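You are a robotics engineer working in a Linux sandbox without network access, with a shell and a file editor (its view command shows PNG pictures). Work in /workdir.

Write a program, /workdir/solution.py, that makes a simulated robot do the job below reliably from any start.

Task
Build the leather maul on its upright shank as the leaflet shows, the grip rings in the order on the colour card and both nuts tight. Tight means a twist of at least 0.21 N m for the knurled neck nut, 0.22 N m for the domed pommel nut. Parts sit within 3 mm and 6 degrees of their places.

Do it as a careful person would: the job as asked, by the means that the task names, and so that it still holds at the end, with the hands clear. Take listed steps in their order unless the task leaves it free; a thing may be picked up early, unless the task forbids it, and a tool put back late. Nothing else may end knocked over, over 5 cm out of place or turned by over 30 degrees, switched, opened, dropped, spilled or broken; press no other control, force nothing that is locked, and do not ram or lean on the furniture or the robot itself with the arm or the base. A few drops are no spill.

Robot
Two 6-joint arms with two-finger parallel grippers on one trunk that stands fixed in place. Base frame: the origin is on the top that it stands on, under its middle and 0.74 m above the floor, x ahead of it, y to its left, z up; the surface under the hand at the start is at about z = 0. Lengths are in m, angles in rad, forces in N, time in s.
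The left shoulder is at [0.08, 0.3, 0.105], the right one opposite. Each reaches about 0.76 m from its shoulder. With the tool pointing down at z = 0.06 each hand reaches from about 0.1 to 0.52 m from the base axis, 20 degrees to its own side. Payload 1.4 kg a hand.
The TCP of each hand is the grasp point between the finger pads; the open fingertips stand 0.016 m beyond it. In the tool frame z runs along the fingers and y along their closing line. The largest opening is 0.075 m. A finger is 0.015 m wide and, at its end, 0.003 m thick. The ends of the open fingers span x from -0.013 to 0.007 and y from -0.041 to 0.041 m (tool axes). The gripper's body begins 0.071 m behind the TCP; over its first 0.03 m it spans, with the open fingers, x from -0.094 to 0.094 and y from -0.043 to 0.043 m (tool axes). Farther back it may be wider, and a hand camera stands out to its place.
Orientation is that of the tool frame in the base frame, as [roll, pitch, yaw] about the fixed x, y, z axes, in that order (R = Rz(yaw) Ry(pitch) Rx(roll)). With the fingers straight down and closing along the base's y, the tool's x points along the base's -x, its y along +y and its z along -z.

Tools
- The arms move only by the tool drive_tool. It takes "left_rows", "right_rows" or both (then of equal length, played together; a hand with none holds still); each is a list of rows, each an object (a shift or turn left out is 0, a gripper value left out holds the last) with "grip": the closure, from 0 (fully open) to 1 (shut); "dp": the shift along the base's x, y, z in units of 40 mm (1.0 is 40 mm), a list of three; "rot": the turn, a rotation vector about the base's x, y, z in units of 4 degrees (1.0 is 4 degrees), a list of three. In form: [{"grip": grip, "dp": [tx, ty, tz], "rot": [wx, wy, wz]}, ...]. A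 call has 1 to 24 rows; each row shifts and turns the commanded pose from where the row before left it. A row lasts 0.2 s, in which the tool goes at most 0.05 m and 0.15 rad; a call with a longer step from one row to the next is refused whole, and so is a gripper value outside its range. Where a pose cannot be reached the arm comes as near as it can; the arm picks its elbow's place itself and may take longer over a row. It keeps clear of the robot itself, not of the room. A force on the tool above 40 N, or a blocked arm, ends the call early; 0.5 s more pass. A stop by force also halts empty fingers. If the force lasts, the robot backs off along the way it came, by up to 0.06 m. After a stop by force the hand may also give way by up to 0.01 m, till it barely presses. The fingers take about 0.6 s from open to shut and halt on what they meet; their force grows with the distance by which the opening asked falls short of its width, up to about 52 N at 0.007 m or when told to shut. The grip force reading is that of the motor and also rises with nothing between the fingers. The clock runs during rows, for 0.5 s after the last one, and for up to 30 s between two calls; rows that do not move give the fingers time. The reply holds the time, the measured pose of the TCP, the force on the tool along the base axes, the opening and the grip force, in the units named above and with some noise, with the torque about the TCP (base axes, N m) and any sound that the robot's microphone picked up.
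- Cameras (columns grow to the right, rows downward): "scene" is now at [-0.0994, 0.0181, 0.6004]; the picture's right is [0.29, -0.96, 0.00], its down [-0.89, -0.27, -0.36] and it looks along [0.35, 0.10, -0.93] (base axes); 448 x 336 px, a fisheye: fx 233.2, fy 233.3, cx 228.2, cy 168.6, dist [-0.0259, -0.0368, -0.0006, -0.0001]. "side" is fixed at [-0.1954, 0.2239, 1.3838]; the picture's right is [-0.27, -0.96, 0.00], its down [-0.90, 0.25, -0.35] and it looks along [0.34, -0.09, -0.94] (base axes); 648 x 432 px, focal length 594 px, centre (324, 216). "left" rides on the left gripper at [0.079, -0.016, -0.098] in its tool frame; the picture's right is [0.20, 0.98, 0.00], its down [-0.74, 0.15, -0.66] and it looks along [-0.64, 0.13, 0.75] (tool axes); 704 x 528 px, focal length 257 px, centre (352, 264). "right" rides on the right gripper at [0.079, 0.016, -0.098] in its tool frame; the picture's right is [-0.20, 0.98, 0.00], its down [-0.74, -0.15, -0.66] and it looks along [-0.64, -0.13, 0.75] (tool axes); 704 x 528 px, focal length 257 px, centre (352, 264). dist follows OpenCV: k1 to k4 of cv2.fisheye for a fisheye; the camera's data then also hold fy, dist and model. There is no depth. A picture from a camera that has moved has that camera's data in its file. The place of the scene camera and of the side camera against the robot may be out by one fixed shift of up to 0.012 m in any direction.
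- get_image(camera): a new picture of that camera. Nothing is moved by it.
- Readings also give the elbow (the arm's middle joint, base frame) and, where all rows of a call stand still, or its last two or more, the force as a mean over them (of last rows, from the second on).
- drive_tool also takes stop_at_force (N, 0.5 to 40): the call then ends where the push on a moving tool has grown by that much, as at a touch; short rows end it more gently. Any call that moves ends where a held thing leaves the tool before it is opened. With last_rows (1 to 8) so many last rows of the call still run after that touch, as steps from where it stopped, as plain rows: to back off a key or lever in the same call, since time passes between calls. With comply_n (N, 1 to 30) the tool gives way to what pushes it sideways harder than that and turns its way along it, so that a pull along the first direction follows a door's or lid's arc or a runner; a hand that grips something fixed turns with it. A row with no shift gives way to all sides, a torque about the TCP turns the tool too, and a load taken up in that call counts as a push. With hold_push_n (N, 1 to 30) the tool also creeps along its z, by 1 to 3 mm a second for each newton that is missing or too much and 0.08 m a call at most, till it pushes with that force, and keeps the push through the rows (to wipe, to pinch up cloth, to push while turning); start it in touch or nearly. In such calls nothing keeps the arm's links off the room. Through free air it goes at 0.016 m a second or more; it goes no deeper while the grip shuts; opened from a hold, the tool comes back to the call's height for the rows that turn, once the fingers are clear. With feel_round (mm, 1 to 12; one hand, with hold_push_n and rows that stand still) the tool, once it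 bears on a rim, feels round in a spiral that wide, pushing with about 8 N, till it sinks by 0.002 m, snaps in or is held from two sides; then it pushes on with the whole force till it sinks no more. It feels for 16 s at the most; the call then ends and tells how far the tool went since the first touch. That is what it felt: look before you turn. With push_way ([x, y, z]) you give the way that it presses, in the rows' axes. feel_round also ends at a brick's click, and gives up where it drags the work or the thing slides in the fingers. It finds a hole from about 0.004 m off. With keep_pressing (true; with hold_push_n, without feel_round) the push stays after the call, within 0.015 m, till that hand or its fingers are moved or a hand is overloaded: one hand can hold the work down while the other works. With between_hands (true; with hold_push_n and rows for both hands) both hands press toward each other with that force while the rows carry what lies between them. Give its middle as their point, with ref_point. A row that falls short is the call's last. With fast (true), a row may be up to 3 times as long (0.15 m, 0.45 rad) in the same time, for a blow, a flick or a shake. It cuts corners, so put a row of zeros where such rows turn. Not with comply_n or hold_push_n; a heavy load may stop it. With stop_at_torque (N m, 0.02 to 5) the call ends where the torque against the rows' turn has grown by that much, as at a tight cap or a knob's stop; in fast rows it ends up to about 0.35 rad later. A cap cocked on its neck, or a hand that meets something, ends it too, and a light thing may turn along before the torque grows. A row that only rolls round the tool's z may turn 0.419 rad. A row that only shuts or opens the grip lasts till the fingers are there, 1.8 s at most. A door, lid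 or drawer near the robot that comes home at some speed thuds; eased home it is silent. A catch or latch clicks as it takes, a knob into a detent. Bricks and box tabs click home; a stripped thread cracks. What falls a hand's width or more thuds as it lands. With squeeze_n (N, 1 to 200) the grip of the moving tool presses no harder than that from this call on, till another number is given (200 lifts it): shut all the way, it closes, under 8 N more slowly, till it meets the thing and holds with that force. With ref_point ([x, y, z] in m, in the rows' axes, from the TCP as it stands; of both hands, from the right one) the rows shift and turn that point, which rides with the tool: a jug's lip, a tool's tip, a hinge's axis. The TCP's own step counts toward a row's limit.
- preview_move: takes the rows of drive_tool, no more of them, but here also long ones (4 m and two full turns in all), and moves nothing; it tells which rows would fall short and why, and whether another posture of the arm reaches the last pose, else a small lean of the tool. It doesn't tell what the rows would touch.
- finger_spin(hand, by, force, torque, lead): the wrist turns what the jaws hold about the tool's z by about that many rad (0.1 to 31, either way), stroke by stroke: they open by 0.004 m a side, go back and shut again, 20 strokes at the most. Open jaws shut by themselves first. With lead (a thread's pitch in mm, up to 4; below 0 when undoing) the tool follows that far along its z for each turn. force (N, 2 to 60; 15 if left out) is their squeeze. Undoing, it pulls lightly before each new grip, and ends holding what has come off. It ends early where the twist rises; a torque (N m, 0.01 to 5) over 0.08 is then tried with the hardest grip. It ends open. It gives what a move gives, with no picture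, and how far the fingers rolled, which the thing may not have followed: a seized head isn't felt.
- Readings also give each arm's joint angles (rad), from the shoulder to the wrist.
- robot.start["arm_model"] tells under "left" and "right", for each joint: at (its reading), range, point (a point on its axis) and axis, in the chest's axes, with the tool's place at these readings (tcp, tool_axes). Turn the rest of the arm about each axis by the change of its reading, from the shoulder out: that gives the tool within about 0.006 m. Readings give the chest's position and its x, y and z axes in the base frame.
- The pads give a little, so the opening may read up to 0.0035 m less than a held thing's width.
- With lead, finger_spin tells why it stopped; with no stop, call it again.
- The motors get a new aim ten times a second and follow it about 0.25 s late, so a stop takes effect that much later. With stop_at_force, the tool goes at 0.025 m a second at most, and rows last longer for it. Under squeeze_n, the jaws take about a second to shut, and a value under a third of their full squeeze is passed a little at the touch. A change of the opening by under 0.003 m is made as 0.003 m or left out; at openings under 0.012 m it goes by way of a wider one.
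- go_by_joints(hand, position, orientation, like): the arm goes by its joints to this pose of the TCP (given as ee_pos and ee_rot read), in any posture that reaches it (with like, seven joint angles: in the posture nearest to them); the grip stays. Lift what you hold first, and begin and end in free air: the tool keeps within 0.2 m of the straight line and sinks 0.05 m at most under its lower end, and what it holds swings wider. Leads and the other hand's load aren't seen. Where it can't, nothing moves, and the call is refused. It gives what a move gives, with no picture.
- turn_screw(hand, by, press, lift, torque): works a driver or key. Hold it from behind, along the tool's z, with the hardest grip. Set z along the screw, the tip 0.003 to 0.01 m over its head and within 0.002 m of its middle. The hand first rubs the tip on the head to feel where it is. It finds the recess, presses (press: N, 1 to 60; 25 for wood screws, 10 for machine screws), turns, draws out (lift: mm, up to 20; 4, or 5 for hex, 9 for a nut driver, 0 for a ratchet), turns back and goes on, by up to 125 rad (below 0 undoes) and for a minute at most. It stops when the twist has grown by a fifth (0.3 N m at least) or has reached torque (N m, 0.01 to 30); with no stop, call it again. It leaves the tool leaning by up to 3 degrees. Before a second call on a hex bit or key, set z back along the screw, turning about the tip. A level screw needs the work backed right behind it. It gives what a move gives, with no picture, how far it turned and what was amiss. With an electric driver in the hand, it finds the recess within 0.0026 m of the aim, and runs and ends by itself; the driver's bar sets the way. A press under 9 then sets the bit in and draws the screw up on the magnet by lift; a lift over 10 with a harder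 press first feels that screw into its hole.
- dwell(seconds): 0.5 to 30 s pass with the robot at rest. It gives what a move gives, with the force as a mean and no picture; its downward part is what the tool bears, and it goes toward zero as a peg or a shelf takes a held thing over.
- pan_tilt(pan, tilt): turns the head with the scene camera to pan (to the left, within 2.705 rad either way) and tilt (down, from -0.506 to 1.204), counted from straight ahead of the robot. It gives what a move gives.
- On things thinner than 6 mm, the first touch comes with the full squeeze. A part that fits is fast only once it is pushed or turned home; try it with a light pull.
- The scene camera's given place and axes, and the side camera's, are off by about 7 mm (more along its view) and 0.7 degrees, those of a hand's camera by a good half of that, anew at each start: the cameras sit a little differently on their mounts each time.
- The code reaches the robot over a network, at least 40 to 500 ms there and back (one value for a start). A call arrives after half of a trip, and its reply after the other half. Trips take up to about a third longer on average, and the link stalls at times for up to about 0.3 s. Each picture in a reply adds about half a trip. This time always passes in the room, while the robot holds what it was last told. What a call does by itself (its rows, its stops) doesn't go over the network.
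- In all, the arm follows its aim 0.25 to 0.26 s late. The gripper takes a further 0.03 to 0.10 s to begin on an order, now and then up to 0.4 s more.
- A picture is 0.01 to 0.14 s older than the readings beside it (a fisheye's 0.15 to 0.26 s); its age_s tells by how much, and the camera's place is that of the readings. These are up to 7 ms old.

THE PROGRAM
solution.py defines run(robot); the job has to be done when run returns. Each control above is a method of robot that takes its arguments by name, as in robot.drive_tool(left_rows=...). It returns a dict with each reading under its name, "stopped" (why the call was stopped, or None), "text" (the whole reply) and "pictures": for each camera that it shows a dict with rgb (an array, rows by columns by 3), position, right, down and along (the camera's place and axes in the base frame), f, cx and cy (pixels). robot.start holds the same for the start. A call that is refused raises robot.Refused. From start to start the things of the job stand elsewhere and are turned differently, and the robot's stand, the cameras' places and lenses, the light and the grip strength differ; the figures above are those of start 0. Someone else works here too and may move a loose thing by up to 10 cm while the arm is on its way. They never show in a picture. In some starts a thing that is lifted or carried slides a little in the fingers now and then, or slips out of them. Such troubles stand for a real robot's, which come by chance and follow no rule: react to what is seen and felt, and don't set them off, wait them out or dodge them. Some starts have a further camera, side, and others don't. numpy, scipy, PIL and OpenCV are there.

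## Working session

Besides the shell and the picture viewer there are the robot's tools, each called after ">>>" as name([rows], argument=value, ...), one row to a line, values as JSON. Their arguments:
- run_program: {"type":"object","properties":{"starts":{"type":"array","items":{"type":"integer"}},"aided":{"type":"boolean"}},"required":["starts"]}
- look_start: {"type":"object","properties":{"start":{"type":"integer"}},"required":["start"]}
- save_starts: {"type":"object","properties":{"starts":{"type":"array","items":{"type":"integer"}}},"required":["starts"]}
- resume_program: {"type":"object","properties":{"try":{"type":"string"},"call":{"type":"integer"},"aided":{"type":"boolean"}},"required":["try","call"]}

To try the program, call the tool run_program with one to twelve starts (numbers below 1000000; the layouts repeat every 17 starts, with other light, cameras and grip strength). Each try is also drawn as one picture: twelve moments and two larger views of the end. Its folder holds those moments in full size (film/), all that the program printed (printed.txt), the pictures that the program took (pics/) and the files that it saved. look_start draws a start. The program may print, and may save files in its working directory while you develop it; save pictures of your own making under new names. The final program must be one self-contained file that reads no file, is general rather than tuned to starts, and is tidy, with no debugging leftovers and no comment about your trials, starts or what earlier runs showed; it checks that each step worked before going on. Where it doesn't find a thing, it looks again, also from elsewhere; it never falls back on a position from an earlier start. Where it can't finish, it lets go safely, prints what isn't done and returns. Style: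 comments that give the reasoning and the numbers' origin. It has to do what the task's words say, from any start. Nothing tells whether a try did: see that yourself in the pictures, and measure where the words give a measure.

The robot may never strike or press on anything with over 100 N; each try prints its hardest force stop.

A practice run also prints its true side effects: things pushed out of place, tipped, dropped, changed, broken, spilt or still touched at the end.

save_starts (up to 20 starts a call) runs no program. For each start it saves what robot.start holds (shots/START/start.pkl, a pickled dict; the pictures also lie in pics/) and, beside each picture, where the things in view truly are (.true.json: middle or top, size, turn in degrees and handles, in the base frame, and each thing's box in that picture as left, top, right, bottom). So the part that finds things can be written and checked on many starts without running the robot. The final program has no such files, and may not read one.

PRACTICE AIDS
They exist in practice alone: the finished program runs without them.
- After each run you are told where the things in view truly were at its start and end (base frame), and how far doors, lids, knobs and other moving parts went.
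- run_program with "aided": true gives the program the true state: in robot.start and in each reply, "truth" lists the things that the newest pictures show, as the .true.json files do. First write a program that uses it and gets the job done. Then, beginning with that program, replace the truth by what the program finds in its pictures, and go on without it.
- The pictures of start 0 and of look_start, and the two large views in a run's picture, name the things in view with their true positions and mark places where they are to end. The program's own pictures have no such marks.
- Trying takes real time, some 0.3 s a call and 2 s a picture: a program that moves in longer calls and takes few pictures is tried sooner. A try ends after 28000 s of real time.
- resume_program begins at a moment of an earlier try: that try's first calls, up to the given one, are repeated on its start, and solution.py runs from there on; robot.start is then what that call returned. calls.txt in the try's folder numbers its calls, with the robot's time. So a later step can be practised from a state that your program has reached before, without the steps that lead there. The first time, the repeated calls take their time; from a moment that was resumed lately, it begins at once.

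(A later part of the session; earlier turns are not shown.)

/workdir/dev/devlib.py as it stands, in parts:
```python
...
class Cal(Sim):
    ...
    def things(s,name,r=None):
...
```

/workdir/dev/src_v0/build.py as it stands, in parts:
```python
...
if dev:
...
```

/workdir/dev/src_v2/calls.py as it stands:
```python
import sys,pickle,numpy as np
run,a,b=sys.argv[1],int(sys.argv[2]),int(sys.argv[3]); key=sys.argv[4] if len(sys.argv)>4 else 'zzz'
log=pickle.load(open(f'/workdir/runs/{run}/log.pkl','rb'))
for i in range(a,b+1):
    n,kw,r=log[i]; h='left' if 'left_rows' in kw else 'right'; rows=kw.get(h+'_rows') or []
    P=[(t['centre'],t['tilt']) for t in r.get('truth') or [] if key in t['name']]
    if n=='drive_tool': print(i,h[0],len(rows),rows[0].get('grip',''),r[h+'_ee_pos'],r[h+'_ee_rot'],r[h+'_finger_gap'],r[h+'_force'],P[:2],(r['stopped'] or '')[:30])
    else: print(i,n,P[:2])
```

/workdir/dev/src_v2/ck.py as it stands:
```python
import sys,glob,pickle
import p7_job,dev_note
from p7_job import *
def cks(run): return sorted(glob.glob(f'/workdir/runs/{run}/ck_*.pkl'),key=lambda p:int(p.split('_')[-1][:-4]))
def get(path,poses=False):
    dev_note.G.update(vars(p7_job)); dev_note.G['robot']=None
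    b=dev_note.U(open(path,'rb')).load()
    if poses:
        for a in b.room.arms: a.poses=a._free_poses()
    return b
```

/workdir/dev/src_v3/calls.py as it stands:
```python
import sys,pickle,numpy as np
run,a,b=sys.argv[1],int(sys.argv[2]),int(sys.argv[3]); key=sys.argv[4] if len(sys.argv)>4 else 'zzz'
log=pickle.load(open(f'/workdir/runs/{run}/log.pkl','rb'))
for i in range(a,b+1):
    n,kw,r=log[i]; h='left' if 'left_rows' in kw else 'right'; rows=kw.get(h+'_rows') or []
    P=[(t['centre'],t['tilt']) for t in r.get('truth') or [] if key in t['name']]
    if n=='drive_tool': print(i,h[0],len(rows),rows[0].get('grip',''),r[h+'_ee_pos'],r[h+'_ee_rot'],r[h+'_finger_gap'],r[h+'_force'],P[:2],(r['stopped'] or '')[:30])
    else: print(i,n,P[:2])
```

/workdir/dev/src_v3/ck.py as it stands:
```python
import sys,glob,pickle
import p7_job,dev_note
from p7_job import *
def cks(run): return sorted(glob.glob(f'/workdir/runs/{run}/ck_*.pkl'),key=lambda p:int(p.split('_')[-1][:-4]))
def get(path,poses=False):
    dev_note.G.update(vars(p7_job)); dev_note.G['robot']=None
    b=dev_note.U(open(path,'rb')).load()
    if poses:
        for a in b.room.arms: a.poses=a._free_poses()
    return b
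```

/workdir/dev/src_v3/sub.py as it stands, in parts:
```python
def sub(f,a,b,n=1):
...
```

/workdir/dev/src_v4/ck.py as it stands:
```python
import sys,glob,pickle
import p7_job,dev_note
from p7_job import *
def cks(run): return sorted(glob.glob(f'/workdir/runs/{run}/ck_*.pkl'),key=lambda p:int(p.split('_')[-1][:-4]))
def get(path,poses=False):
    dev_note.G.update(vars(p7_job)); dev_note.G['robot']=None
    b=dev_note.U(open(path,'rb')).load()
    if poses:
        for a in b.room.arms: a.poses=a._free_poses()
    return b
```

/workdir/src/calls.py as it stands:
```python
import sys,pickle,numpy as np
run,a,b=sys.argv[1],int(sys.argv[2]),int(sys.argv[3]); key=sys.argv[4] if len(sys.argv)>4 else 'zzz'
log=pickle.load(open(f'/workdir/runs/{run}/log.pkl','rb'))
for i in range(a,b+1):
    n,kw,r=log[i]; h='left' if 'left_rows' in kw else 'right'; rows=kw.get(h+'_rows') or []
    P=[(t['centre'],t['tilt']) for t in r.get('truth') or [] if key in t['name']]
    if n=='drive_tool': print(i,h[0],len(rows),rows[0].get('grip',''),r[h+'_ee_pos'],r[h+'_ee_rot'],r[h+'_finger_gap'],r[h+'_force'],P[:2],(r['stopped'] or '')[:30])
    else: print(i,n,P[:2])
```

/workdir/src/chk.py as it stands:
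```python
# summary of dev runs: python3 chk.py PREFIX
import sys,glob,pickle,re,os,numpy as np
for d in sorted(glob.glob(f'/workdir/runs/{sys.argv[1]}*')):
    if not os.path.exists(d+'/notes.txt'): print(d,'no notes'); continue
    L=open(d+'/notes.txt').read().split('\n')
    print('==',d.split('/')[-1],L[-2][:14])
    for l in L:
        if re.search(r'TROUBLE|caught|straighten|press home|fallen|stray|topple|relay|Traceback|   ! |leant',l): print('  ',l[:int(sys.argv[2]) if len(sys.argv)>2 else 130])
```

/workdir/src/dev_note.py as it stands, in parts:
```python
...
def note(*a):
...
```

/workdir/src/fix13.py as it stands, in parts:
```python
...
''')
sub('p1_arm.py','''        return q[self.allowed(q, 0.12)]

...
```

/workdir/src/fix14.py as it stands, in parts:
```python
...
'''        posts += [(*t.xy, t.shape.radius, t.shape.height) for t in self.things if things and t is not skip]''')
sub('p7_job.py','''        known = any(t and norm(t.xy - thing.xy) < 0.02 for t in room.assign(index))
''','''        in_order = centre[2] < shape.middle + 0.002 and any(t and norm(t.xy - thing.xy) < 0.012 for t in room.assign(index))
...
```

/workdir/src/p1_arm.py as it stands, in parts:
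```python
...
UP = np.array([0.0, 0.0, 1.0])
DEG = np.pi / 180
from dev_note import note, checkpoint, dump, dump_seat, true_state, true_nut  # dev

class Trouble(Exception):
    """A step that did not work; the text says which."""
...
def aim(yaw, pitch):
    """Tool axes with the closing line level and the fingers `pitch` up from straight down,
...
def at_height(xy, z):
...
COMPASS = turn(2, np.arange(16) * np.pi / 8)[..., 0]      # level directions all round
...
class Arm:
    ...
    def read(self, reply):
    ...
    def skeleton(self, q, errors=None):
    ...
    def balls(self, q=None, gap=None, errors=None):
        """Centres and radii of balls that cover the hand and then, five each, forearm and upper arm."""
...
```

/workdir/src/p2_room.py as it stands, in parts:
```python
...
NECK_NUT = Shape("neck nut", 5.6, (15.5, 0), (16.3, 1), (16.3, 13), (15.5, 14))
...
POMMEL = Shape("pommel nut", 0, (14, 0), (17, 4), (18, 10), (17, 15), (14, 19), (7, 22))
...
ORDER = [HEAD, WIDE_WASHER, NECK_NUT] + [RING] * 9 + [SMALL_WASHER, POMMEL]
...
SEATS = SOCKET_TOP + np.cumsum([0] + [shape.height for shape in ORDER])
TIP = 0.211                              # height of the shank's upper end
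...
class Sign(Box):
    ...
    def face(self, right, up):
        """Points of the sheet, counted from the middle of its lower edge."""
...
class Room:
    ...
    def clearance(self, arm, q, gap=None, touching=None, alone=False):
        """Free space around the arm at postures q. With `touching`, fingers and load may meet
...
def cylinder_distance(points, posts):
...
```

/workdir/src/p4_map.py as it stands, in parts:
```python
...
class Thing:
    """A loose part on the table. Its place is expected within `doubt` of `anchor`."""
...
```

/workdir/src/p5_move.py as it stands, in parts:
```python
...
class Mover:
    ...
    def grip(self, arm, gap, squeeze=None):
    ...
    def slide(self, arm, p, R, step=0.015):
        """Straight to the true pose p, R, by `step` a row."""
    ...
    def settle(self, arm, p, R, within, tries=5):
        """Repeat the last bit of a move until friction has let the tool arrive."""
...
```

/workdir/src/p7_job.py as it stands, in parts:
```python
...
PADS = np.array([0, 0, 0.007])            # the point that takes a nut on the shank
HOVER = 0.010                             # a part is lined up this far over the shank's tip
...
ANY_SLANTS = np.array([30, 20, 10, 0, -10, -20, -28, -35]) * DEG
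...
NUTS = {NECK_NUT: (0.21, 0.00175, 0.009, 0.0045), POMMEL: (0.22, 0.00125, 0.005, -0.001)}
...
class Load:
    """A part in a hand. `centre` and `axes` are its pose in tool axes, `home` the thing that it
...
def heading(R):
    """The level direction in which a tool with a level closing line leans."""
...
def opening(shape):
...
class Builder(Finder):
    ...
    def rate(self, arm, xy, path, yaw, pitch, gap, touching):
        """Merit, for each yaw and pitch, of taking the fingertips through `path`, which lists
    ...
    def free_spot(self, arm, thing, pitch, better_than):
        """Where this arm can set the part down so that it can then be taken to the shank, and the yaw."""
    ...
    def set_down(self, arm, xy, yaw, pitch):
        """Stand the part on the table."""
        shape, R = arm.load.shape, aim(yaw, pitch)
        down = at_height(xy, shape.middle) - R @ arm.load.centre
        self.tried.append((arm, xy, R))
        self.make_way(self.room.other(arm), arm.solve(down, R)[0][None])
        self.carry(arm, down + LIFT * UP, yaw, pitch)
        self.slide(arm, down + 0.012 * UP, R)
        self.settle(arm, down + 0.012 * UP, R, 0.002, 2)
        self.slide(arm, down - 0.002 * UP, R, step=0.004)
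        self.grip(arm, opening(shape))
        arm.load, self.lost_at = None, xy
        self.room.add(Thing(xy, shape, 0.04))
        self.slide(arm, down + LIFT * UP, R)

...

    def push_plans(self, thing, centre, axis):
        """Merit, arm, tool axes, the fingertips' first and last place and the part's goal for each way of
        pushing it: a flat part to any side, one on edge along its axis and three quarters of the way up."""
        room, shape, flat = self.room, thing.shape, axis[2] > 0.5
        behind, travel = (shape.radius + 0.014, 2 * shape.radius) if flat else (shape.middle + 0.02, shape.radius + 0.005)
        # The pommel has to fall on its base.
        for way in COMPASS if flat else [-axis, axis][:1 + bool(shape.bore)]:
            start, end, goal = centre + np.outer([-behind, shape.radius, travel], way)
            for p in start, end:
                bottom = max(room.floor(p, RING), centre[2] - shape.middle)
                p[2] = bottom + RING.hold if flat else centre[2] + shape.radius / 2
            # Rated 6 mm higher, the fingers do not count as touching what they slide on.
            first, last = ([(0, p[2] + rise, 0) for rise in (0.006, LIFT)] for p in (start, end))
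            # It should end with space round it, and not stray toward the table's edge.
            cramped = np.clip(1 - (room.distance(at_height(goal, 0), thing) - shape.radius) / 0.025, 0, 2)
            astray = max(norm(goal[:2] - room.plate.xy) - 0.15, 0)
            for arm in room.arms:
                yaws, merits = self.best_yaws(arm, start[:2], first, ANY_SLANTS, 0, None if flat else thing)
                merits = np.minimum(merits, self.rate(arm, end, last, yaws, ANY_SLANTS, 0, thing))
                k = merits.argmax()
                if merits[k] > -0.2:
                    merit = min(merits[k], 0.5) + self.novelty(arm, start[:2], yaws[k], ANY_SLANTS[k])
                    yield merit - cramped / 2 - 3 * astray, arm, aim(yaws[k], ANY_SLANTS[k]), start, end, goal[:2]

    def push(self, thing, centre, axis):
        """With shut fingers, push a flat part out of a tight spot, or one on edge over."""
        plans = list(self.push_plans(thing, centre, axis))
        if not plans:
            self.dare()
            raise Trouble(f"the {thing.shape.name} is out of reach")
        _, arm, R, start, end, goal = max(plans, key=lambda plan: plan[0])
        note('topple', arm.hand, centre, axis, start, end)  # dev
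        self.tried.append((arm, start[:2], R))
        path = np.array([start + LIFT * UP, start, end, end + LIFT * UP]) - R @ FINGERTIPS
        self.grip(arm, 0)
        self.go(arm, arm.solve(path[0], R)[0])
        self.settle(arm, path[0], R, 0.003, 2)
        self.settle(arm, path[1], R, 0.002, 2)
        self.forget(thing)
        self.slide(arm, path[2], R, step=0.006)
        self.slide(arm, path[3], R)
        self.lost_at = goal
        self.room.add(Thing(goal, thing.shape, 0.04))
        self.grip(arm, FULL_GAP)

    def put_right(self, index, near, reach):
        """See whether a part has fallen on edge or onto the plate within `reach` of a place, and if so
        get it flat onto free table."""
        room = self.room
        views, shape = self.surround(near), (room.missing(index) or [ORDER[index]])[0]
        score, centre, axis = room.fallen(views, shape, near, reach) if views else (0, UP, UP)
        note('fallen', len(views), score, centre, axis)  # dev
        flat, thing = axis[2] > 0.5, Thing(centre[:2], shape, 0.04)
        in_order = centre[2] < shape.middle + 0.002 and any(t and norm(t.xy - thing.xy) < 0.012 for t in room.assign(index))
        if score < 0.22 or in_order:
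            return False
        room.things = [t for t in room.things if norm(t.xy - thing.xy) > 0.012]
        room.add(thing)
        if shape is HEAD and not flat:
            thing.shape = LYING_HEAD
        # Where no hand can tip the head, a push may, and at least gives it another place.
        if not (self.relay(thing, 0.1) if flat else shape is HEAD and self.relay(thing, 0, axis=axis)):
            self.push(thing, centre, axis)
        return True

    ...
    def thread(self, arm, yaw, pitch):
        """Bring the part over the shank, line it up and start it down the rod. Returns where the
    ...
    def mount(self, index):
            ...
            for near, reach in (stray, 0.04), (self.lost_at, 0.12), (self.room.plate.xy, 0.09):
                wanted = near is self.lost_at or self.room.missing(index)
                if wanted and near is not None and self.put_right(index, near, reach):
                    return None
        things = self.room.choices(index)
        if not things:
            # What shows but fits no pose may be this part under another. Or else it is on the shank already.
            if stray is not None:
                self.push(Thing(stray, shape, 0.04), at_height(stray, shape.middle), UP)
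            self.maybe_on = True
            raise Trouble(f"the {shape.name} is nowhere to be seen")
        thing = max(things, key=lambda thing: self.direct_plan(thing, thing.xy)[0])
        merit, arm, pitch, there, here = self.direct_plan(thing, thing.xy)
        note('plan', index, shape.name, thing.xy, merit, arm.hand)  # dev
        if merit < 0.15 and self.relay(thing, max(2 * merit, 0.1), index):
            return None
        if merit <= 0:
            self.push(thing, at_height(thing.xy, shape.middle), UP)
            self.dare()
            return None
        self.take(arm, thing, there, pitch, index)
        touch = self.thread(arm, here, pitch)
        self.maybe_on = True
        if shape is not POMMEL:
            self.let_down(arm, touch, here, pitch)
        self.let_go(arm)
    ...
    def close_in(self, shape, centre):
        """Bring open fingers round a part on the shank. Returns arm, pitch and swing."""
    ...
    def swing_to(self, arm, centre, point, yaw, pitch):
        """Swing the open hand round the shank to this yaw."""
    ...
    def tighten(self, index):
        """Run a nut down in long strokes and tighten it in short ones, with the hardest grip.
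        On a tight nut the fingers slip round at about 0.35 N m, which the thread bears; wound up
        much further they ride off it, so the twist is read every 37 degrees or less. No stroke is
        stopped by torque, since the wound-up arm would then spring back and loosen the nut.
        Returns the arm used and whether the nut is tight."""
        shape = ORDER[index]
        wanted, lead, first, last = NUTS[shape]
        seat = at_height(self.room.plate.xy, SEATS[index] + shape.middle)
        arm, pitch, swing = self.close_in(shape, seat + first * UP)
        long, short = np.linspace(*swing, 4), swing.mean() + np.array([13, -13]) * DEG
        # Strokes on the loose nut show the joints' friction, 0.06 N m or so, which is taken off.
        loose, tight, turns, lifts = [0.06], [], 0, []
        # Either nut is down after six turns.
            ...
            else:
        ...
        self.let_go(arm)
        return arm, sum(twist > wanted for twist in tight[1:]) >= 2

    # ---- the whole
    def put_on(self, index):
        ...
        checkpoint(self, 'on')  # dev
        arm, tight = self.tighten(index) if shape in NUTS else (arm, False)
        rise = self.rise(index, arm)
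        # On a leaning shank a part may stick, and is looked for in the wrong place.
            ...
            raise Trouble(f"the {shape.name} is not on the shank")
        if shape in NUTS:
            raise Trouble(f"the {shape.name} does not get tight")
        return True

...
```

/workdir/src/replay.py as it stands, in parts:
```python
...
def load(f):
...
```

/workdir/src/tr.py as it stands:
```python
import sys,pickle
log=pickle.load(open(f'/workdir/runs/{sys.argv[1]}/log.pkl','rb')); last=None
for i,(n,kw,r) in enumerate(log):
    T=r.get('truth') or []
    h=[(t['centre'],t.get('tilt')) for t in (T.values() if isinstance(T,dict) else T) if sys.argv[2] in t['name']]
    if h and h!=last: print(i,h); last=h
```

```bash
cd /workdir/src; export OMP_NUM_THREADS=1; rm -rf ../dev/src_v7; mkdir ../dev/src_v7; cp p*.py p0_head.txt ../dev/src_v7/; python3 - <<'E'
from sub import sub
f='p7_job.py'
sub(f,'''        """Stand the part on the table."""
        shape, R = arm.load.shape, aim(yaw, pitch)
        down = at_height(xy, shape.middle) - R @ arm.load.centre
''','''        """Stand the part on the table; at another pitch than it was taken with, on its edge."""
        shape, R = arm.load.shape, aim(yaw, pitch)
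        down = at_height(xy, -(shape.points @ (R @ arm.load.axes)[2]).min()) - R @ arm.load.centre
''')
sub(f,'''    def push_plans(self, thing, centre, axis):
        """Merit, arm, tool axes, the fingertips' first and last place and the part's goal for each way of
        pushing it: a flat part to any side, one on edge along its axis and three quarters of the way up."""
        room, shape, flat = self.room, thing.shape, axis[2] > 0.5
''','''    def push_plans(self, thing, centre, ways):
        """Merit, arm, tool axes, the fingertips' first and last place and the part's goal for each way of
        pushing it: a flat part to any side, one on edge along its axis and three quarters of the way up."""
        room, shape, flat = self.room, thing.shape, ways is COMPASS
''')
sub(f,'''        # The pommel has to fall on its base.
        for way in COMPASS if flat else [-axis, axis][:1 + bool(shape.bore)]:
''','''        for way in ways:
''')
sub(f,'''    def push(self, thing, centre, axis):''','''    def push(self, thing, centre, ways=COMPASS):''')
sub(f,'''self.push_plans(thing, centre, axis))''','''self.push_plans(thing, centre, ways))''')
sub(f,'''note('topple', arm.hand, centre, axis, start, end)''','''note('topple', arm.hand, centre, len(ways), start, end)''')
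sub(f,'''            self.push(thing, centre, axis)
        return True''','''            # The pommel has to fall on its base.
            self.push(thing, centre, COMPASS if flat else [-axis] if shape is POMMEL else [-axis, axis])
        return True''')
sub(f,'''at_height(stray, shape.middle), UP)''','''at_height(stray, shape.middle))''')
sub(f,'''at_height(thing.xy, shape.middle), UP)''','''at_height(thing.xy, shape.middle))''')
sub(f,'''        Returns the arm used and whether the nut is tight."""''','''        Returns the arm used, whether the nut is tight, and whether it turned without end."""''')
sub(f,'''        return arm, sum(twist > wanted for twist in tight[1:]) >= 2
''','''        return arm, sum(twist > wanted for twist in tight[1:]) >= 2, turns >= 9

    def turn_over(self, index, rise):
        """The neck nut's faces look alike, but upside down, as a fall can leave it, it slides over its
        thread. So it is drawn off the rod, stood on edge and pushed over onto its other face."""
        room, shape = self.room, ORDER[index]
        # It is gripped 4 mm over its middle, clear of the washer.
        low, high = at_height([room.plate.xy] * 2, np.array([SEATS[index] + rise, TIP + HOVER]) + shape.middle + 0.004)
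        arm, pitch, swing = self.close_in(shape, low)
        yaws, path = np.linspace(*swing, 7), [(0, high[2], 0), (0.07, high[2], 0)]
        yaw = yaws[self.rate(arm, high, path, yaws, np.full(7, pitch), opening(shape), room.plate).argmax()]
        R, thing, tipped = aim(yaw, pitch), Thing(room.plate.xy, shape, 0.04), max(pitch - 90 * DEG, ANY_SLANTS.min())
        spot = self.free_spot(arm, thing, tipped, 0)
        if not spot:
            raise Trouble(f"there is no room to turn the {shape.name} over")
        self.swing_to(arm, low, PADS, yaw, pitch)
        self.grip(arm, 0, squeeze=30)
        arm.load = Load(shape, PADS - 0.004 * R[2], R.T, (thing, yaw, pitch))
        self.slide(arm, high - R @ PADS, R, step=0.006)
        self.settle(arm, high - R @ PADS, R, 0.003)
        room.built, room.jostled, self.maybe_on = SEATS[index], True, False
        self.slide(arm, high - R @ PADS - 0.07 * heading(R), R)
        self.set_down(arm, *spot, tipped)
        self.push(room.things[-1], at_height(spot[0], shape.radius), [heading(aim(spot[1], tipped))])
''')
sub(f,'''        arm, tight = self.tighten(index) if shape in NUTS else (arm, False)
''','''        if shape is NECK_NUT and flip_test(): self.turn_over(index, 0.009); return False  # dev
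        arm, tight, endless = self.tighten(index) if shape in NUTS else (arm, False, False)
''')
sub(f,'''        if shape in NUTS:
            raise Trouble(f"the {shape.name} does not get tight")''','''        if endless and shape is NECK_NUT:
            self.turn_over(index, max(rise, 0))
        if shape in NUTS:
            raise Trouble(f"the {shape.name} does not get tight")''')
sub('p1_arm.py','true_state, true_nut','true_state, true_nut, flip_test')
open('dev_note.py','a').write('''
FLIPPED=[]
def flip_test():
    if os.path.exists('/workdir/src/flip') and not FLIPPED:
        FLIPPED.append(1); note('FLIP TEST'); return True
''')
E
grep -n "def add(" -A14 p4_map.py; grep -n "class Thing" -A32 p4_map.py
```

```text
100:    def add(self, thing):
101-        self.things.append(thing)
102-        self.landmarks.append(thing)
103-
104-    def outlines(self, view):
105-        """Shape, centre, fit and score of the round things in a picture that stand on free table."""
106-        found = []
107-        for score, size, start in view.round_things():
108-            if score < 0.45 or self.box_distance(at_height(start, 0)) < 0.006:
109-                continue
110-            if any(norm(start - place) < shape.radius + 0.7 * size.radius for shape, place in found):
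111-                continue
112-            fits = []
113-            for shape in [HEAD] if size is HEAD else [RING, WIDE_WASHER]:
114-                centre, fit = view.fit(shape, start)
32:class Thing:
33-    """A loose part on the table. Its place is expected within `doubt` of `anchor`."""
34-
35-    def __init__(self, xy, shape, doubt):
36-        self.xy, self.shape = xy, shape
37-        self.anchor, self.doubt = xy, doubt
38-        self.sightings = []
39-        self.known = False                # whether its colour, too, has told its shape
40-
41-    def typical(self, feature):
42-        """Median of a feature over the five nearest sightings."""
43-        return np.median([feature(s) for s in sorted(self.sightings, key=lambda s: s.range)[:5]], 0)
44-
45-    def unlike(self, shape):
46-        """Squared misfit of the measured sizes to a shape. The outline is good to 1.5 mm and
47-        the bore to 0.6 mm; in a dark part the bore does not always show."""
48-        bores = [s.bore for s in self.sightings if s.bore]
49-        holed = len(bores) / len(self.sightings)
50-        cost = min(((self.typical(lambda s: s.radius) - shape.radius) / 0.0015) ** 2, 4 if shape is NECK_NUT else 25)
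51-        cost += 20 * abs(self.typical(lambda s: s.shape is HEAD) - (shape is HEAD))
52-        if not shape.bore:
53-            return cost + 12 * holed
54-        return cost + (min(((np.median(bores) - shape.bore) / 0.0006) ** 2, 9) if bores else 0) + 4 * (1 - holed)
55-
56-
57-# Colours as tones less that of white paper.
58-BRASS = np.array([0.47, 0.22, -0.69])
59-STEEL = np.zeros(3)
60-
61-
62-def unlike_colour(colour, shape, wanted):
63-    """Squared misfit of a part's colour, in units of the scatter from one view to the next."""
64-    if wanted is None:
```

```bash
cd /workdir/src; touch flip; echo 2 > stop_after; python3 build.py dev; rm -rf ../runs/04[0-6]* ../runs/0[0-3]*; du -sh ../runs
```

```text
2335 lines
3.6G	../runs
```

>>> run_program(starts=[225,229,220,221], aided=true)

```text
start 225: the program ran to its end; ended at 3942 s after 1750 calls; force stops 2, the hardest at 40 N; side effects: maul shank tipped; picture: runs/052_start225/film.png
truly, at the start (base frame, m): maul head middle [0.201, 0.102, 0.03], turned -121.0 degrees; wide brass washer middle [0.267, 0.332, 0.004], turned -169.0 degrees; leather grip ring middle [0.37, 0.066, 0.005], turned 16.0 degrees; leather grip ring middle [0.266, 0.397, 0.005], turned -3.0 degrees; leather grip ring middle [0.443, -0.019, 0.005], turned -35.0 degrees; leather grip ring middle [0.381, 0.327, 0.005], turned 155.0 degrees; leather grip ring middle [0.421, 0.477, 0.005], turned 155.0 degrees; leather grip ring middle [0.216, -0.026, 0.005], turned -69.0 degrees; leather grip ring middle [0.452, 0.143, 0.005], turned -148.0 degrees; leather grip ring middle [0.313, -0.002, 0.005], turned 76.0 degrees; leather grip ring middle [0.255, 0.475, 0.005], turned -47.0 degrees; small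 brass washer middle [0.438, -0.076, 0.004], turned -174.0 degrees; knurled neck nut middle [0.285, 0.088, 0.007], turned 94.0 degrees; domed pommel nut middle [0.144, -0.049, 0.011], turned -96.0 degrees; maul shank middle [0.33, 0.21, 0.11], turned -90.0 degrees; colour card middle [0.606, 0.422, 0.068], turned -92.0 degrees
truly, at the end (base frame, m): maul head middle [0.542, 0.204, 0.027], turned -17.0 degrees; wide brass washer middle [0.505, 0.087, 0.024], turned 36.0 degrees; leather grip ring middle [0.37, 0.066, 0.005], turned 16.0 degrees; leather grip ring middle [0.266, 0.397, 0.005], turned -3.0 degrees; leather grip ring middle [0.443, -0.019, 0.005], turned -35.0 degrees; leather grip ring middle [0.383, 0.327, 0.005], turned 155.0 degrees; leather grip ring middle [0.431, 0.485, 0.005], turned 150.0 degrees; leather grip ring middle [0.216, -0.026, 0.005], turned -69.0 degrees; leather grip ring middle [0.508, 0.131, 0.005], turned -166.0 degrees; leather grip ring middle [0.313, -0.002, 0.005], turned 76.0 degrees; leather grip ring middle [0.255, 0.475, 0.005], turned -47.0 degrees; small brass washer middle [0.438, -0.076, 0.004], turned -174.0 degrees; knurled neck nut middle [0.517, 0.833, 0.016], turned 78.0 degrees; domed pommel nut middle [0.144, -0.049, 0.011], turned -96.0 degrees
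Trying again: the neck nut is no longer where it was.
Trying again: the neck nut is not on the shank.
Trying again: the fingers do not get down beside the neck nut.
Trying again: something holds the left hand back.
Trying again: the left arm was stopped on its way (something was in the way).
Trying again: the fingers did not close on the neck nut.
Trying again: something holds the left hand back.
Trying again: the left arm was stopped on its way (something was in the way).
Trying again: something holds the left hand back.
Trying again: the left arm was stopped on its way (something was in the way).
Trying again: the fingers do not get down beside the neck nut.
Trying again: the left arm was stopped on its way (something was in the way).
Trying again: the left arm was stopped on its way (something was in the way).
Stopped: the neck nut could not be put on. Not done: neck nut, ring, ring, ring, ring, ring, ring, ring, ring, ring, small washer, pommel nut.
While clearing the hands: the left arm was stopped on its way (something was in the way).
While clearing the hands: the left arm was stopped on its way (something was in the way).
While clearing the hands: the left arm was stopped on its way (something was in the way).
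end [3942.1, 1750] 408 1569

start 229: the program ran to its end; ended at 1291 s after 714 calls; force stops 0; side effects: none; picture: runs/052_start229/film.png
truly, at the start (base frame, m): maul head middle [0.347, 0.121, 0.03], turned 58.0 degrees; wide brass washer middle [0.083, -0.099, 0.004], turned 16.0 degrees; leather grip ring middle [0.115, -0.471, 0.005], turned -175.0 degrees; leather grip ring middle [0.203, -0.077, 0.005], turned -100.0 degrees; leather grip ring middle [0.398, -0.526, 0.005], turned -161.0 degrees; leather grip ring middle [0.22, -0.163, 0.005], turned 14.0 degrees; leather grip ring middle [0.458, -0.116, 0.005], turned 98.0 degrees; leather grip ring middle [0.272, -0.322, 0.005], turned 104.0 degrees; leather grip ring middle [0.295, -0.018, 0.005], turned -15.0 degrees; leather grip ring middle [0.343, -0.297, 0.005], turned -129.0 degrees; leather grip ring middle [0.539, -0.137, 0.005], turned 167.0 degrees; small brass washer middle [0.308, -0.521, 0.004], turned -162.0 degrees; knurled neck nut middle [0.456, -0.205, 0.007], turned -53.0 degrees; domed pommel nut middle [0.392, -0.387, 0.011], turned 69.0 degrees; maul shank middle [0.33, -0.19, 0.11], turned -90.0 degrees; colour card middle [0.472, 0.081, 0.068], turned -78.0 degrees
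truly, at the end (base frame, m): maul head middle [0.329, -0.19, 0.05], turned 20.0 degrees; wide brass washer middle [0.329, -0.19, 0.084], turned -123.0 degrees; leather grip ring middle [0.115, -0.471, 0.005], turned -175.0 degrees; leather grip ring middle [0.203, -0.077, 0.005], turned -100.0 degrees; leather grip ring middle [0.398, -0.526, 0.005], turned -161.0 degrees; leather grip ring middle [0.22, -0.163, 0.005], turned 14.0 degrees; leather grip ring middle [0.458, -0.116, 0.005], turned 98.0 degrees; leather grip ring middle [0.272, -0.322, 0.005], turned 104.0 degrees; leather grip ring middle [0.295, -0.018, 0.005], turned -15.0 degrees; leather grip ring middle [0.343, -0.297, 0.005], turned -129.0 degrees; leather grip ring middle [0.539, -0.137, 0.005], turned 167.0 degrees; small brass washer middle [0.308, -0.521, 0.004], turned -162.0 degrees; knurled neck nut middle [0.33, -0.19, 0.095], turned 156.0 degrees; domed pommel nut middle [0.392, -0.387, 0.011], turned 69.0 degrees; maul shank middle [0.33, -0.19, 0.11], turned -91.0 degrees; colour card middle [0.472, 0.081, 0.068], turned -78.0 degrees
Trying again: the neck nut does not get tight.
Traceback (most recent call last):
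  File "/workdir/src/dev_note.py", line 90, in run
    if 'arm_model' in robot.start and not robot.start.get('clock') and not os.path.exists('/workdir/src/force_resume'): fn(L)
                                                                                                                        ~~^^^
  File "solution.py", line 2324, in run
    builder.build()
    ~~~~~~~~~~~~~^^
  File "solution.py", line 2305, in build
    checkpoint(self, self.done)  # dev
    ~~~~~~~~~~^^^^^^^^^^^^^^^^^
  File "/workdir/src/dev_note.py", line 66, in checkpoint
    if os.path.exists('/workdir/src/stop_after') and b.done>int(open('/workdir/src/stop_after').read()): raise KeyError('stop')
                                                                                                         ^^^^^^^^^^^^^^^^^^^^^^
KeyError: 'stop'

end [1290.3, 714] 45 645

start 220: the program ran to its end; ended at 1390 s after 796 calls; force stops 0; side effects: none; picture: runs/052_start220/film.png
truly, at the start (base frame, m): maul head middle [0.142, 0.083, 0.03], turned 40.0 degrees; wide brass washer middle [0.389, 0.019, 0.004], turned -51.0 degrees; leather grip ring middle [0.409, -0.365, 0.005], turned 28.0 degrees; leather grip ring middle [0.313, 0.195, 0.005], turned -167.0 degrees; leather grip ring middle [0.293, -0.433, 0.005], turned 78.0 degrees; leather grip ring middle [0.234, 0.093, 0.005], turned -127.0 degrees; leather grip ring middle [0.304, -0.004, 0.005], turned -169.0 degrees; leather grip ring middle [0.154, -0.37, 0.005], turned 29.0 degrees; leather grip ring middle [0.407, 0.117, 0.005], turned -51.0 degrees; leather grip ring middle [0.248, -0.047, 0.005], turned -175.0 degrees; leather grip ring middle [0.441, -0.075, 0.005], turned -21.0 degrees; small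 brass washer middle [0.15, -0.222, 0.004], turned 87.0 degrees; knurled neck nut middle [0.25, -0.332, 0.007], turned -109.0 degrees; domed pommel nut middle [0.27, -0.505, 0.011], turned 19.0 degrees; leaflet middle [0.549, -0.39, 0.133], turned -90.0 degrees; maul shank middle [0.28, -0.14, 0.11], turned -90.0 degrees
truly, at the end (base frame, m): maul head middle [0.281, -0.14, 0.05], turned -9.0 degrees; wide brass washer middle [0.28, -0.14, 0.084], turned -10.0 degrees; leather grip ring middle [0.409, -0.365, 0.005], turned 28.0 degrees; leather grip ring middle [0.313, 0.195, 0.005], turned -167.0 degrees; leather grip ring middle [0.293, -0.433, 0.005], turned 78.0 degrees; leather grip ring middle [0.234, 0.093, 0.005], turned -127.0 degrees; leather grip ring middle [0.304, -0.004, 0.005], turned -169.0 degrees; leather grip ring middle [0.154, -0.37, 0.005], turned 29.0 degrees; leather grip ring middle [0.407, 0.117, 0.005], turned -51.0 degrees; leather grip ring middle [0.248, -0.047, 0.005], turned -175.0 degrees; leather grip ring middle [0.441, -0.075, 0.005], turned -21.0 degrees; small brass washer middle [0.15, -0.222, 0.004], turned 87.0 degrees; knurled neck nut middle [0.28, -0.14, 0.095], turned 31.0 degrees; domed pommel nut middle [0.27, -0.505, 0.011], turned 19.0 degrees; maul shank middle [0.28, -0.14, 0.11], turned -91.0 degrees; leaflet middle [0.549, -0.39, 0.133], turned -90.0 degrees
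Trying again: the fingers did not close on the head.
Trying again: the neck nut is no longer where it was.
Trying again: the neck nut does not get tight.
Traceback (most recent call last):
  File "/workdir/src/dev_note.py", line 90, in run
    if 'arm_model' in robot.start and not robot.start.get('clock') and not os.path.exists('/workdir/src/force_resume'): fn(L)
                                                                                                                        ~~^^^
  File "solution.py", line 2324, in run
    builder.build()
    ~~~~~~~~~~~~~^^
  File "solution.py", line 2305, in build
    checkpoint(self, self.done)  # dev
    ~~~~~~~~~~^^^^^^^^^^^^^^^^^
  File "/workdir/src/dev_note.py", line 66, in checkpoint
    if os.path.exists('/workdir/src/stop_after') and b.done>int(open('/workdir/src/stop_after').read()): raise KeyError('stop')
                                                                                                         ^^^^^^^^^^^^^^^^^^^^^^
KeyError: 'stop'

end [1390.0, 796] 55 690

start 221: the program ran to its end; ended at 1688 s after 785 calls; force stops 0; side effects: none; picture: runs/052_start221/film.png
truly, at the start (base frame, m): maul head middle [0.38, 0.026, 0.03], turned 109.0 degrees; wide brass washer middle [0.238, 0.388, 0.004], turned 100.0 degrees; leather grip ring middle [0.274, -0.277, 0.005], turned 88.0 degrees; leather grip ring middle [0.303, 0.229, 0.005], turned -41.0 degrees; leather grip ring middle [0.251, -0.084, 0.005], turned 87.0 degrees; leather grip ring middle [0.48, 0.016, 0.005], turned 152.0 degrees; leather grip ring middle [0.252, 0.16, 0.005], turned 106.0 degrees; leather grip ring middle [0.024, -0.145, 0.005], turned 115.0 degrees; leather grip ring middle [0.133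, 0.181, 0.005], turned 146.0 degrees; leather grip ring middle [0.248, -0.142, 0.005], turned -154.0 degrees; leather grip ring middle [0.375, 0.152, 0.005], turned -72.0 degrees; small brass washer middle [0.141, -0.277, 0.004], turned -141.0 degrees; knurled neck nut middle [0.275, -0.212, 0.007], turned -41.0 degrees; domed pommel nut middle [0.154, 0.087, 0.011], turned 161.0 degrees; colour card middle [0.473, 0.358, 0.068], turned -107.0 degrees; leaflet middle [0.521, -0.262, 0.133], turned -91.0 degrees
truly, at the end (base frame, m): maul head middle [0.279, 0.06, 0.05], turned 122.0 degrees; wide brass washer middle [0.28, 0.06, 0.084], turned 63.0 degrees; leather grip ring middle [0.274, -0.277, 0.005], turned 88.0 degrees; leather grip ring middle [0.303, 0.229, 0.005], turned -41.0 degrees; leather grip ring middle [0.248, -0.082, 0.005], turned 85.0 degrees; leather grip ring middle [0.522, 0.059, 0.005], turned 155.0 degrees; leather grip ring middle [0.252, 0.16, 0.005], turned 106.0 degrees; leather grip ring middle [0.024, -0.145, 0.005], turned 115.0 degrees; leather grip ring middle [0.133, 0.181, 0.005], turned 146.0 degrees; leather grip ring middle [0.248, -0.142, 0.005], turned -154.0 degrees; leather grip ring middle [0.375, 0.152, 0.005], turned -72.0 degrees; small brass washer middle [0.141, -0.277, 0.004], turned -141.0 degrees; knurled neck nut middle [0.28, 0.06, 0.095], turned 85.0 degrees; domed pommel nut middle [0.154, 0.087, 0.011], turned 161.0 degrees; maul shank middle [0.28, 0.06, 0.11], turned -91.0 degrees; colour card middle [0.473, 0.358, 0.068], turned -107.0 degrees
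Trying again: the neck nut is no longer where it was.
Trying again: the neck nut does not get tight.
Traceback (most recent call last):
  File "/workdir/src/dev_note.py", line 90, in run
    if 'arm_model' in robot.start and not robot.start.get('clock') and not os.path.exists('/workdir/src/force_resume'): fn(L)
                                                                                                                        ~~^^^
  File "solution.py", line 2324, in run
    builder.build()
    ~~~~~~~~~~~~~^^
  File "solution.py", line 2305, in build
    checkpoint(self, self.done)  # dev
    ~~~~~~~~~~^^^^^^^^^^^^^^^^^
  File "/workdir/src/dev_note.py", line 66, in checkpoint
    if os.path.exists('/workdir/src/stop_after') and b.done>int(open('/workdir/src/stop_after').read()): raise KeyError('stop')
                                                                                                         ^^^^^^^^^^^^^^^^^^^^^^
KeyError: 'stop'

end [1687.5, 785] 54 823
```

```bash
cd /workdir/src; ls; export OMP_NUM_THREADS=1 | true; python3 chk.py 052_start225 170 | head -30; grep -n "FLIP" ../runs/052_start225/notes.txt; python3 tr.py 052_start225 shank 2>/dev/null | cut -c1-100 | head -30
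```

```text
__pycache__
build.py
calls.py
chk.py
chk1.py
ck.py
collect.py
crops.py
data.py
dev_note.py
drops.py
dry.py
dumps.py
e1.py
e2.py
fcases.py
fix1.py
fix10.py
fix11.py
fix12.py
fix13.py
fix14.py
fix15.py
fix2.py
fix3.py
fix4.py
fix5.py
fix6.py
fix7.py
fix8.py
fix9.py
flip
g4.py
g5.py
g6.py
guard.py
guard2.py
guard3.py
moved.py
p0_head.txt
p1_arm.py
p2_room.py
p3_see.py
p4_map.py
p5_move.py
p6_look.py
p7_job.py
replay.py
resume.py
stop_after
sub.py
t1.py
t10.py
t11.py
t12.py
t13.py
t14.py
t15.py
t16.py
t17.py
t18.py
t19.py
t2.py
t20.py
t21.py
t22.py
t23.py
t24.py
t25.py
t26.py
t27.py
t27b.py
t28.py
t29.py
t3.py
t30.py
t31.py
t32.py
t33.py
t34.py
t35.py
t36.py
t37.py
t38.py
t39.py
t4.py
t40.py
t41.py
t42.py
t43.py
t44.py
t45.py
t46.py
t47.py
t48.py
t49.py
t5.py
t50.py
t51.py
t52.py
t53.py
t54.py
t55.py
t56.py
t57.py
t58.py
t59.py
t6.py
t60.py
t7.py
t8.py
t9.py
takes.py
tr.py
unused.py
== 052_start225 [3931s #1745] 
   [336s #180] topple left [0.2  0.22 0.02] 1 [0.21 0.25 0.02] [0.2  0.2  0.02]
   [353s #187]    ! drive_tool the left forearm leant on something, up to 18 N
   [355s #188]    ! drive_tool the left forearm leant on something, up to 19 N
   [380s #203] straighten 0.0
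   [390s #206] straighten 0.0
   [400s #209] straighten 0.0
   [420s #220] TROUBLE the neck nut is no longer where it was
   [572s #309] straighten 0.0
   [582s #313] straighten 0.0
   [593s #317] straighten 0.0
   [620s #330] TROUBLE the neck nut is not on the shank
   [874s #440] stray 0.533 [0.48 0.12]
   [907s #455] fallen 5 0.344 [0.49 0.09 0.01] [0.42 0.   0.91]
   [907s #455] relay [0.49 0.09] [0.42 0.08] [ 1.83 30.    3.57 30.  ]
   [921s #461] TROUBLE the fingers do not get down beside the neck nut
   [1169s #567] stray 0.472 [0.48 0.13]
   [1201s #582] fallen 5 0.36 [0.42 0.16 0.01] [0.3  0.3  0.91]
   [1201s #582] relay [0.42 0.16] [0.42 0.08] [-62.77  20.     3.57  20.  ]
   [1223s #588] TROUBLE something holds the left hand back
   [1233s #593] TROUBLE the left arm was stopped on its way (something was in the way)
   [1256s #604] straighten 0.0
   [1266s #607] straighten 0.0
   [1278s #611] straighten 0.0
   [1524s #720] stray 0.532 [0.49 0.12]
   [1561s #736] fallen 5 0.28 [0.49 0.15 0.01] [0.3  0.3  0.91]
   [1561s #736] relay [0.49 0.15] [0.42 0.08] [-5.79 30.    3.57 30.  ]
   [1577s #743] TROUBLE the fingers did not close on the neck nut
   [1602s #754] straighten 0.9
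   [1613s #758] straighten 0.0
77:[292s #159] FLIP TEST
0 [([0.33, 0.21, 0.11], 0)]
185 [([0.33, 0.209, 0.11], 1)]
187 [([0.323, 0.188, 0.112], 14)]
188 [([0.321, 0.181, 0.112], 18)]
189 [([0.321, 0.183, 0.113], 17)]
191 [([0.321, 0.184, 0.114], 17)]
198 [([0.321, 0.184, 0.114], 16)]
199 [([0.326, 0.179, 0.114], 19)]
200 [([0.337, 0.175, 0.112], 22)]
201 [([0.34, 0.175, 0.111], 22)]
262 [([0.346, 0.175, 0.111], 24)]
263 [([0.34, 0.173, 0.111], 24)]
265 [([0.345, 0.185, 0.112], 18)]
266 [([0.367, 0.162, 0.103], 39)]
267 [([0.368, 0.158, 0.1], 41)]
268 [([0.368, 0.159, 0.101], 41)]
269 [([0.367, 0.159, 0.101], 40)]
270 [([0.367, 0.161, 0.102], 39)]
271 [([0.345, 0.185, 0.112], 20)]
272 [([0.443, 0.146, 0.027], 90)]
273 [([0.465, 0.158, 0.027], 90)]
459 [([0.465, 0.158, 0.027], 91)]
460 [([0.466, 0.156, 0.025], 95)]
461 [([0.466, 0.154, 0.024], 98)]
463 [([0.462, 0.157, 0.027], 90)]
587 [([0.471, 0.161, 0.027], 90)]
588 [([0.474, 0.162, 0.027], 90)]
590 [([0.453, 0.152, 0.027], 90)]
592 [([0.473, 0.161, 0.027], 90)]
593 [([0.477, 0.155, 0.027], 90)]
```

```bash
cd /workdir/src; export OMP_NUM_THREADS=1; python3 calls.py 052_start225 172 192 neck | cut -c1-170; python3 - <<'E'
import pickle,numpy as np
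from ck import *
np.set_printoptions(precision=3,suppress=True,linewidth=200)
run='052_start225'; log=pickle.load(open(f'/workdir/runs/{run}/log.pkl','rb'))
print([c[-12:] for c in cks(run)][:10])
b=get([c for c in cks(run) if int(c.split('_')[-1][:-4])<180][-1]); arm=b.room.arms[0]; print(b.caution, b.room.plate.xy)
for i in range(178,191):
    n,kw,r=log[i]
    if 'left_rows' in kw:
        arm.read(r); c,rad=arm.balls(); d=cylinder_distance(c,np.array([[.33,.21,.004,.211]]))-rad
        P=arm.skeleton(arm.q)[0]
        print(i,arm.q,'clear',b.room.clearance(arm,arm.q).round(3),'rod',d.min().round(3),d.argmin()-len(d),P[2],P[3],P[4],r['left_elbow'])
E
```

```text
172 l 6  [0.2537, 0.2746, 0.2382] [3.051, 0.941, 3.037] 0.0319 [0.1, -0.4, -0.6] [([0.258, 0.271, 0.233], 5)] 
173 l 10  [0.2214, 0.1842, 0.2393] [2.901, 0.811, 2.218] 0.0319 [0.1, 0.1, -0.5] [([0.221, 0.178, 0.233], 7)] 
174 l 22  [0.2102, 0.2082, 0.0716] [-3.117, -0.586, 1.22] 0.0319 [-0.9, 0.5, 0.3] [([0.205, 0.217, 0.057], 83)] 
175 l 2  [0.2089, 0.2117, 0.0702] [-3.103, -0.616, 1.19] 0.0319 [0.0, -0.3, 0.0] [([0.204, 0.222, 0.056], 84)] 
176 l 2  [0.2079, 0.2131, 0.0625] [-3.099, -0.627, 1.197] 0.0319 [0.3, -0.1, -0.1] [([0.203, 0.223, 0.048], 85)] 
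177 l 3  [0.2084, 0.2123, 0.0387] [-3.107, -0.623, 1.201] 0.0322 [-0.2, -0.7, -1.2] [([0.204, 0.223, 0.024], 85)] 
178 l 5  [0.2094, 0.2119, 0.0307] [-3.109, -0.63, 1.194] 0.0322 [0.0, -0.7, 1.9] [([0.205, 0.222, 0.017], 85)] 
179 l 1 0.35199999999999987 [0.2101, 0.2102, 0.028] [-3.108, -0.625, 1.194] 0.049 [0.2, 0.4, 0.2] [([0.206, 0.22, 0.017], 90)] 
180 l 4  [0.2075, 0.2153, 0.0577] [-3.096, -0.632, 1.194] 0.049 [0.7, 0.0, -0.4] [([0.206, 0.22, 0.017], 90)] 
181 l 1 1.0 [0.2071, 0.2149, 0.0582] [-3.096, -0.63, 1.197] 0.0006 [0.2, 0.1, -0.8] [([0.206, 0.22, 0.017], 90)] 
182 l 18  [0.2399, 0.1354, 0.1693] [-3.114, 0.265, 2.321] 0.0006 [-0.2, -0.4, -0.6] [([0.206, 0.22, 0.017], 90)] 
183 l 14  [0.181, 0.2057, 0.1794] [-2.768, 0.255, -2.817] 0.0006 [-0.2, -0.5, 0.6] [([0.206, 0.22, 0.017], 90)] 
184 l 7  [0.2102, 0.2501, 0.0759] [3.115, -0.015, -3.049] 0.0006 [0.2, 1.3, -0.2] [([0.206, 0.22, 0.017], 90)] 
185 l 4  [0.2143, 0.2522, 0.0426] [3.121, -0.004, -3.054] 0.0006 [0.3, 0.2, 0.5] [([0.206, 0.22, 0.017], 90)] 
186 l 2  [0.213, 0.252, 0.041] [3.117, -0.01, -3.06] 0.0006 [0.7, 1.6, 1.2] [([0.206, 0.22, 0.017], 90)] 
187 l 9  [0.2066, 0.2188, 0.0405] [3.117, -0.003, -2.997] 0.0006 [1.7, 5.2, -0.2] [([0.199, 0.199, 0.007], 180)] 
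188 l 4  [0.192, 0.202, 0.0756] [3.112, -0.019, -3.124] 0.0006 [-0.2, 0.8, -0.8] [([0.199, 0.199, 0.007], 180)] 
189 l 1 0.0 [0.1918, 0.2016, 0.0755] [3.112, -0.019, -3.124] 0.075 [-0.2, 0.4, -0.3] [([0.199, 0.199, 0.007], 180)] 
190 l 1 0.0 [0.1922, 0.2015, 0.0755] [3.114, -0.017, -3.124] 0.075 [-0.8, -0.1, -0.4] [([0.199, 0.199, 0.007], 180)] 
191 l 7  [0.1927, 0.2014, 0.1355] [3.112, -0.019, -3.126] 0.075 [0.2, -0.1, 0.1] [([0.199, 0.199, 0.007], 180)] 
192 l 9  [0.2206, 0.2292, 0.2334] [-2.972, 0.602, -3.01] 0.075 [-0.1, 0.2, -1.3] [([0.199, 0.199, 0.007], 180)] 
['25/ck_53.pkl', '25/ck_98.pkl', '25/ck_99.pkl', '5/ck_128.pkl', '5/ck_129.pkl', '5/ck_159.pkl', '5/ck_189.pkl', '5/ck_220.pkl', '5/ck_256.pkl', '5/ck_330.pkl']
0.001 [0.324 0.206]
178 [-1.113  0.216  2.273  1.132 -0.427  0.718] clear -0.07 rod 0.098 -30 [0.084 0.229 0.361] [0.173 0.056 0.202] [0.159 0.086 0.136] [0.0938, 0.231, 0.363]
179 [-1.112  0.226  2.27   1.121 -0.424  0.721] clear -0.069 rod 0.09 -31 [0.085 0.227 0.361] [0.174 0.055 0.2  ] [0.16  0.085 0.134] [0.0949, 0.2298, 0.3621]
180 [-1.109  0.146  2.23   1.253 -0.421  0.718] clear -0.072 rod 0.092 -30 [0.076 0.246 0.364] [0.173 0.057 0.228] [0.159 0.088 0.162] [0.086, 0.2482, 0.366]
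181 [-1.109  0.146  2.227  1.257 -0.418  0.715] clear -0.072 rod 0.114 -30 [0.076 0.246 0.365] [0.173 0.057 0.229] [0.159 0.088 0.163] [0.086, 0.2482, 0.366]
182 [-0.722 -0.165  1.788  1.258  0.053  0.096] clear -0.062 rod 0.081 -22 [0.033 0.314 0.364] [0.219 0.151 0.41 ] [0.235 0.138 0.339] [0.0419, 0.3159, 0.3651]
183 [-0.327 -0.702  2.101  1.318  0.148 -0.635] clear 0.078 rod 0.108 -23 [-0.091  0.348  0.304] [0.127 0.274 0.405] [0.158 0.264 0.338] [-0.0832, 0.3489, 0.3061]
184 [-0.249 -0.24   2.235  1.17  -0.02  -0.341] clear 0.019 rod 0.025 -19 [0.009 0.31  0.36 ] [0.25  0.25  0.314] [0.25  0.251 0.24 ] [0.0181, 0.3109, 0.361]
185 [-0.233 -0.203  2.341  1.014 -0.018 -0.321] clear 0.018 rod 0.023 -19 [0.019 0.307 0.362] [0.252 0.253 0.281] [0.252 0.254 0.207] [0.0271, 0.308, 0.3639]
186 [-0.239 -0.198  2.345  1.012 -0.02  -0.32 ] clear 0.017 rod 0.024 -19 [0.02  0.307 0.362] [0.252 0.252 0.279] [0.252 0.253 0.205] [0.0289, 0.308, 0.3639]
187 [-0.391 -0.189  2.339  1.007 -0.02  -0.536] clear 0.015 rod 0.025 -19 [0.023 0.311 0.363] [0.244 0.221 0.279] [0.244 0.222 0.205] [0.0321, 0.3111, 0.3639]
188 [-0.518 -0.225  2.225  1.173 -0.016 -0.535] clear 0.022 rod 0.042 -18 [0.017 0.318 0.361] [0.233 0.197 0.313] [0.232 0.198 0.239] [0.0261, 0.3191, 0.3619]
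189 [-0.52  -0.225  2.225  1.172 -0.016 -0.537] clear 0.022 rod 0.042 -18 [0.017 0.318 0.361] [0.233 0.197 0.313] [0.232 0.198 0.239] [0.0261, 0.3191, 0.3619]
190 [-0.519 -0.226  2.226  1.17  -0.015 -0.536] clear 0.022 rod 0.042 -18 [0.017 0.318 0.361] [0.233 0.197 0.313] [0.232 0.198 0.239] [0.0261, 0.3191, 0.3619]
```

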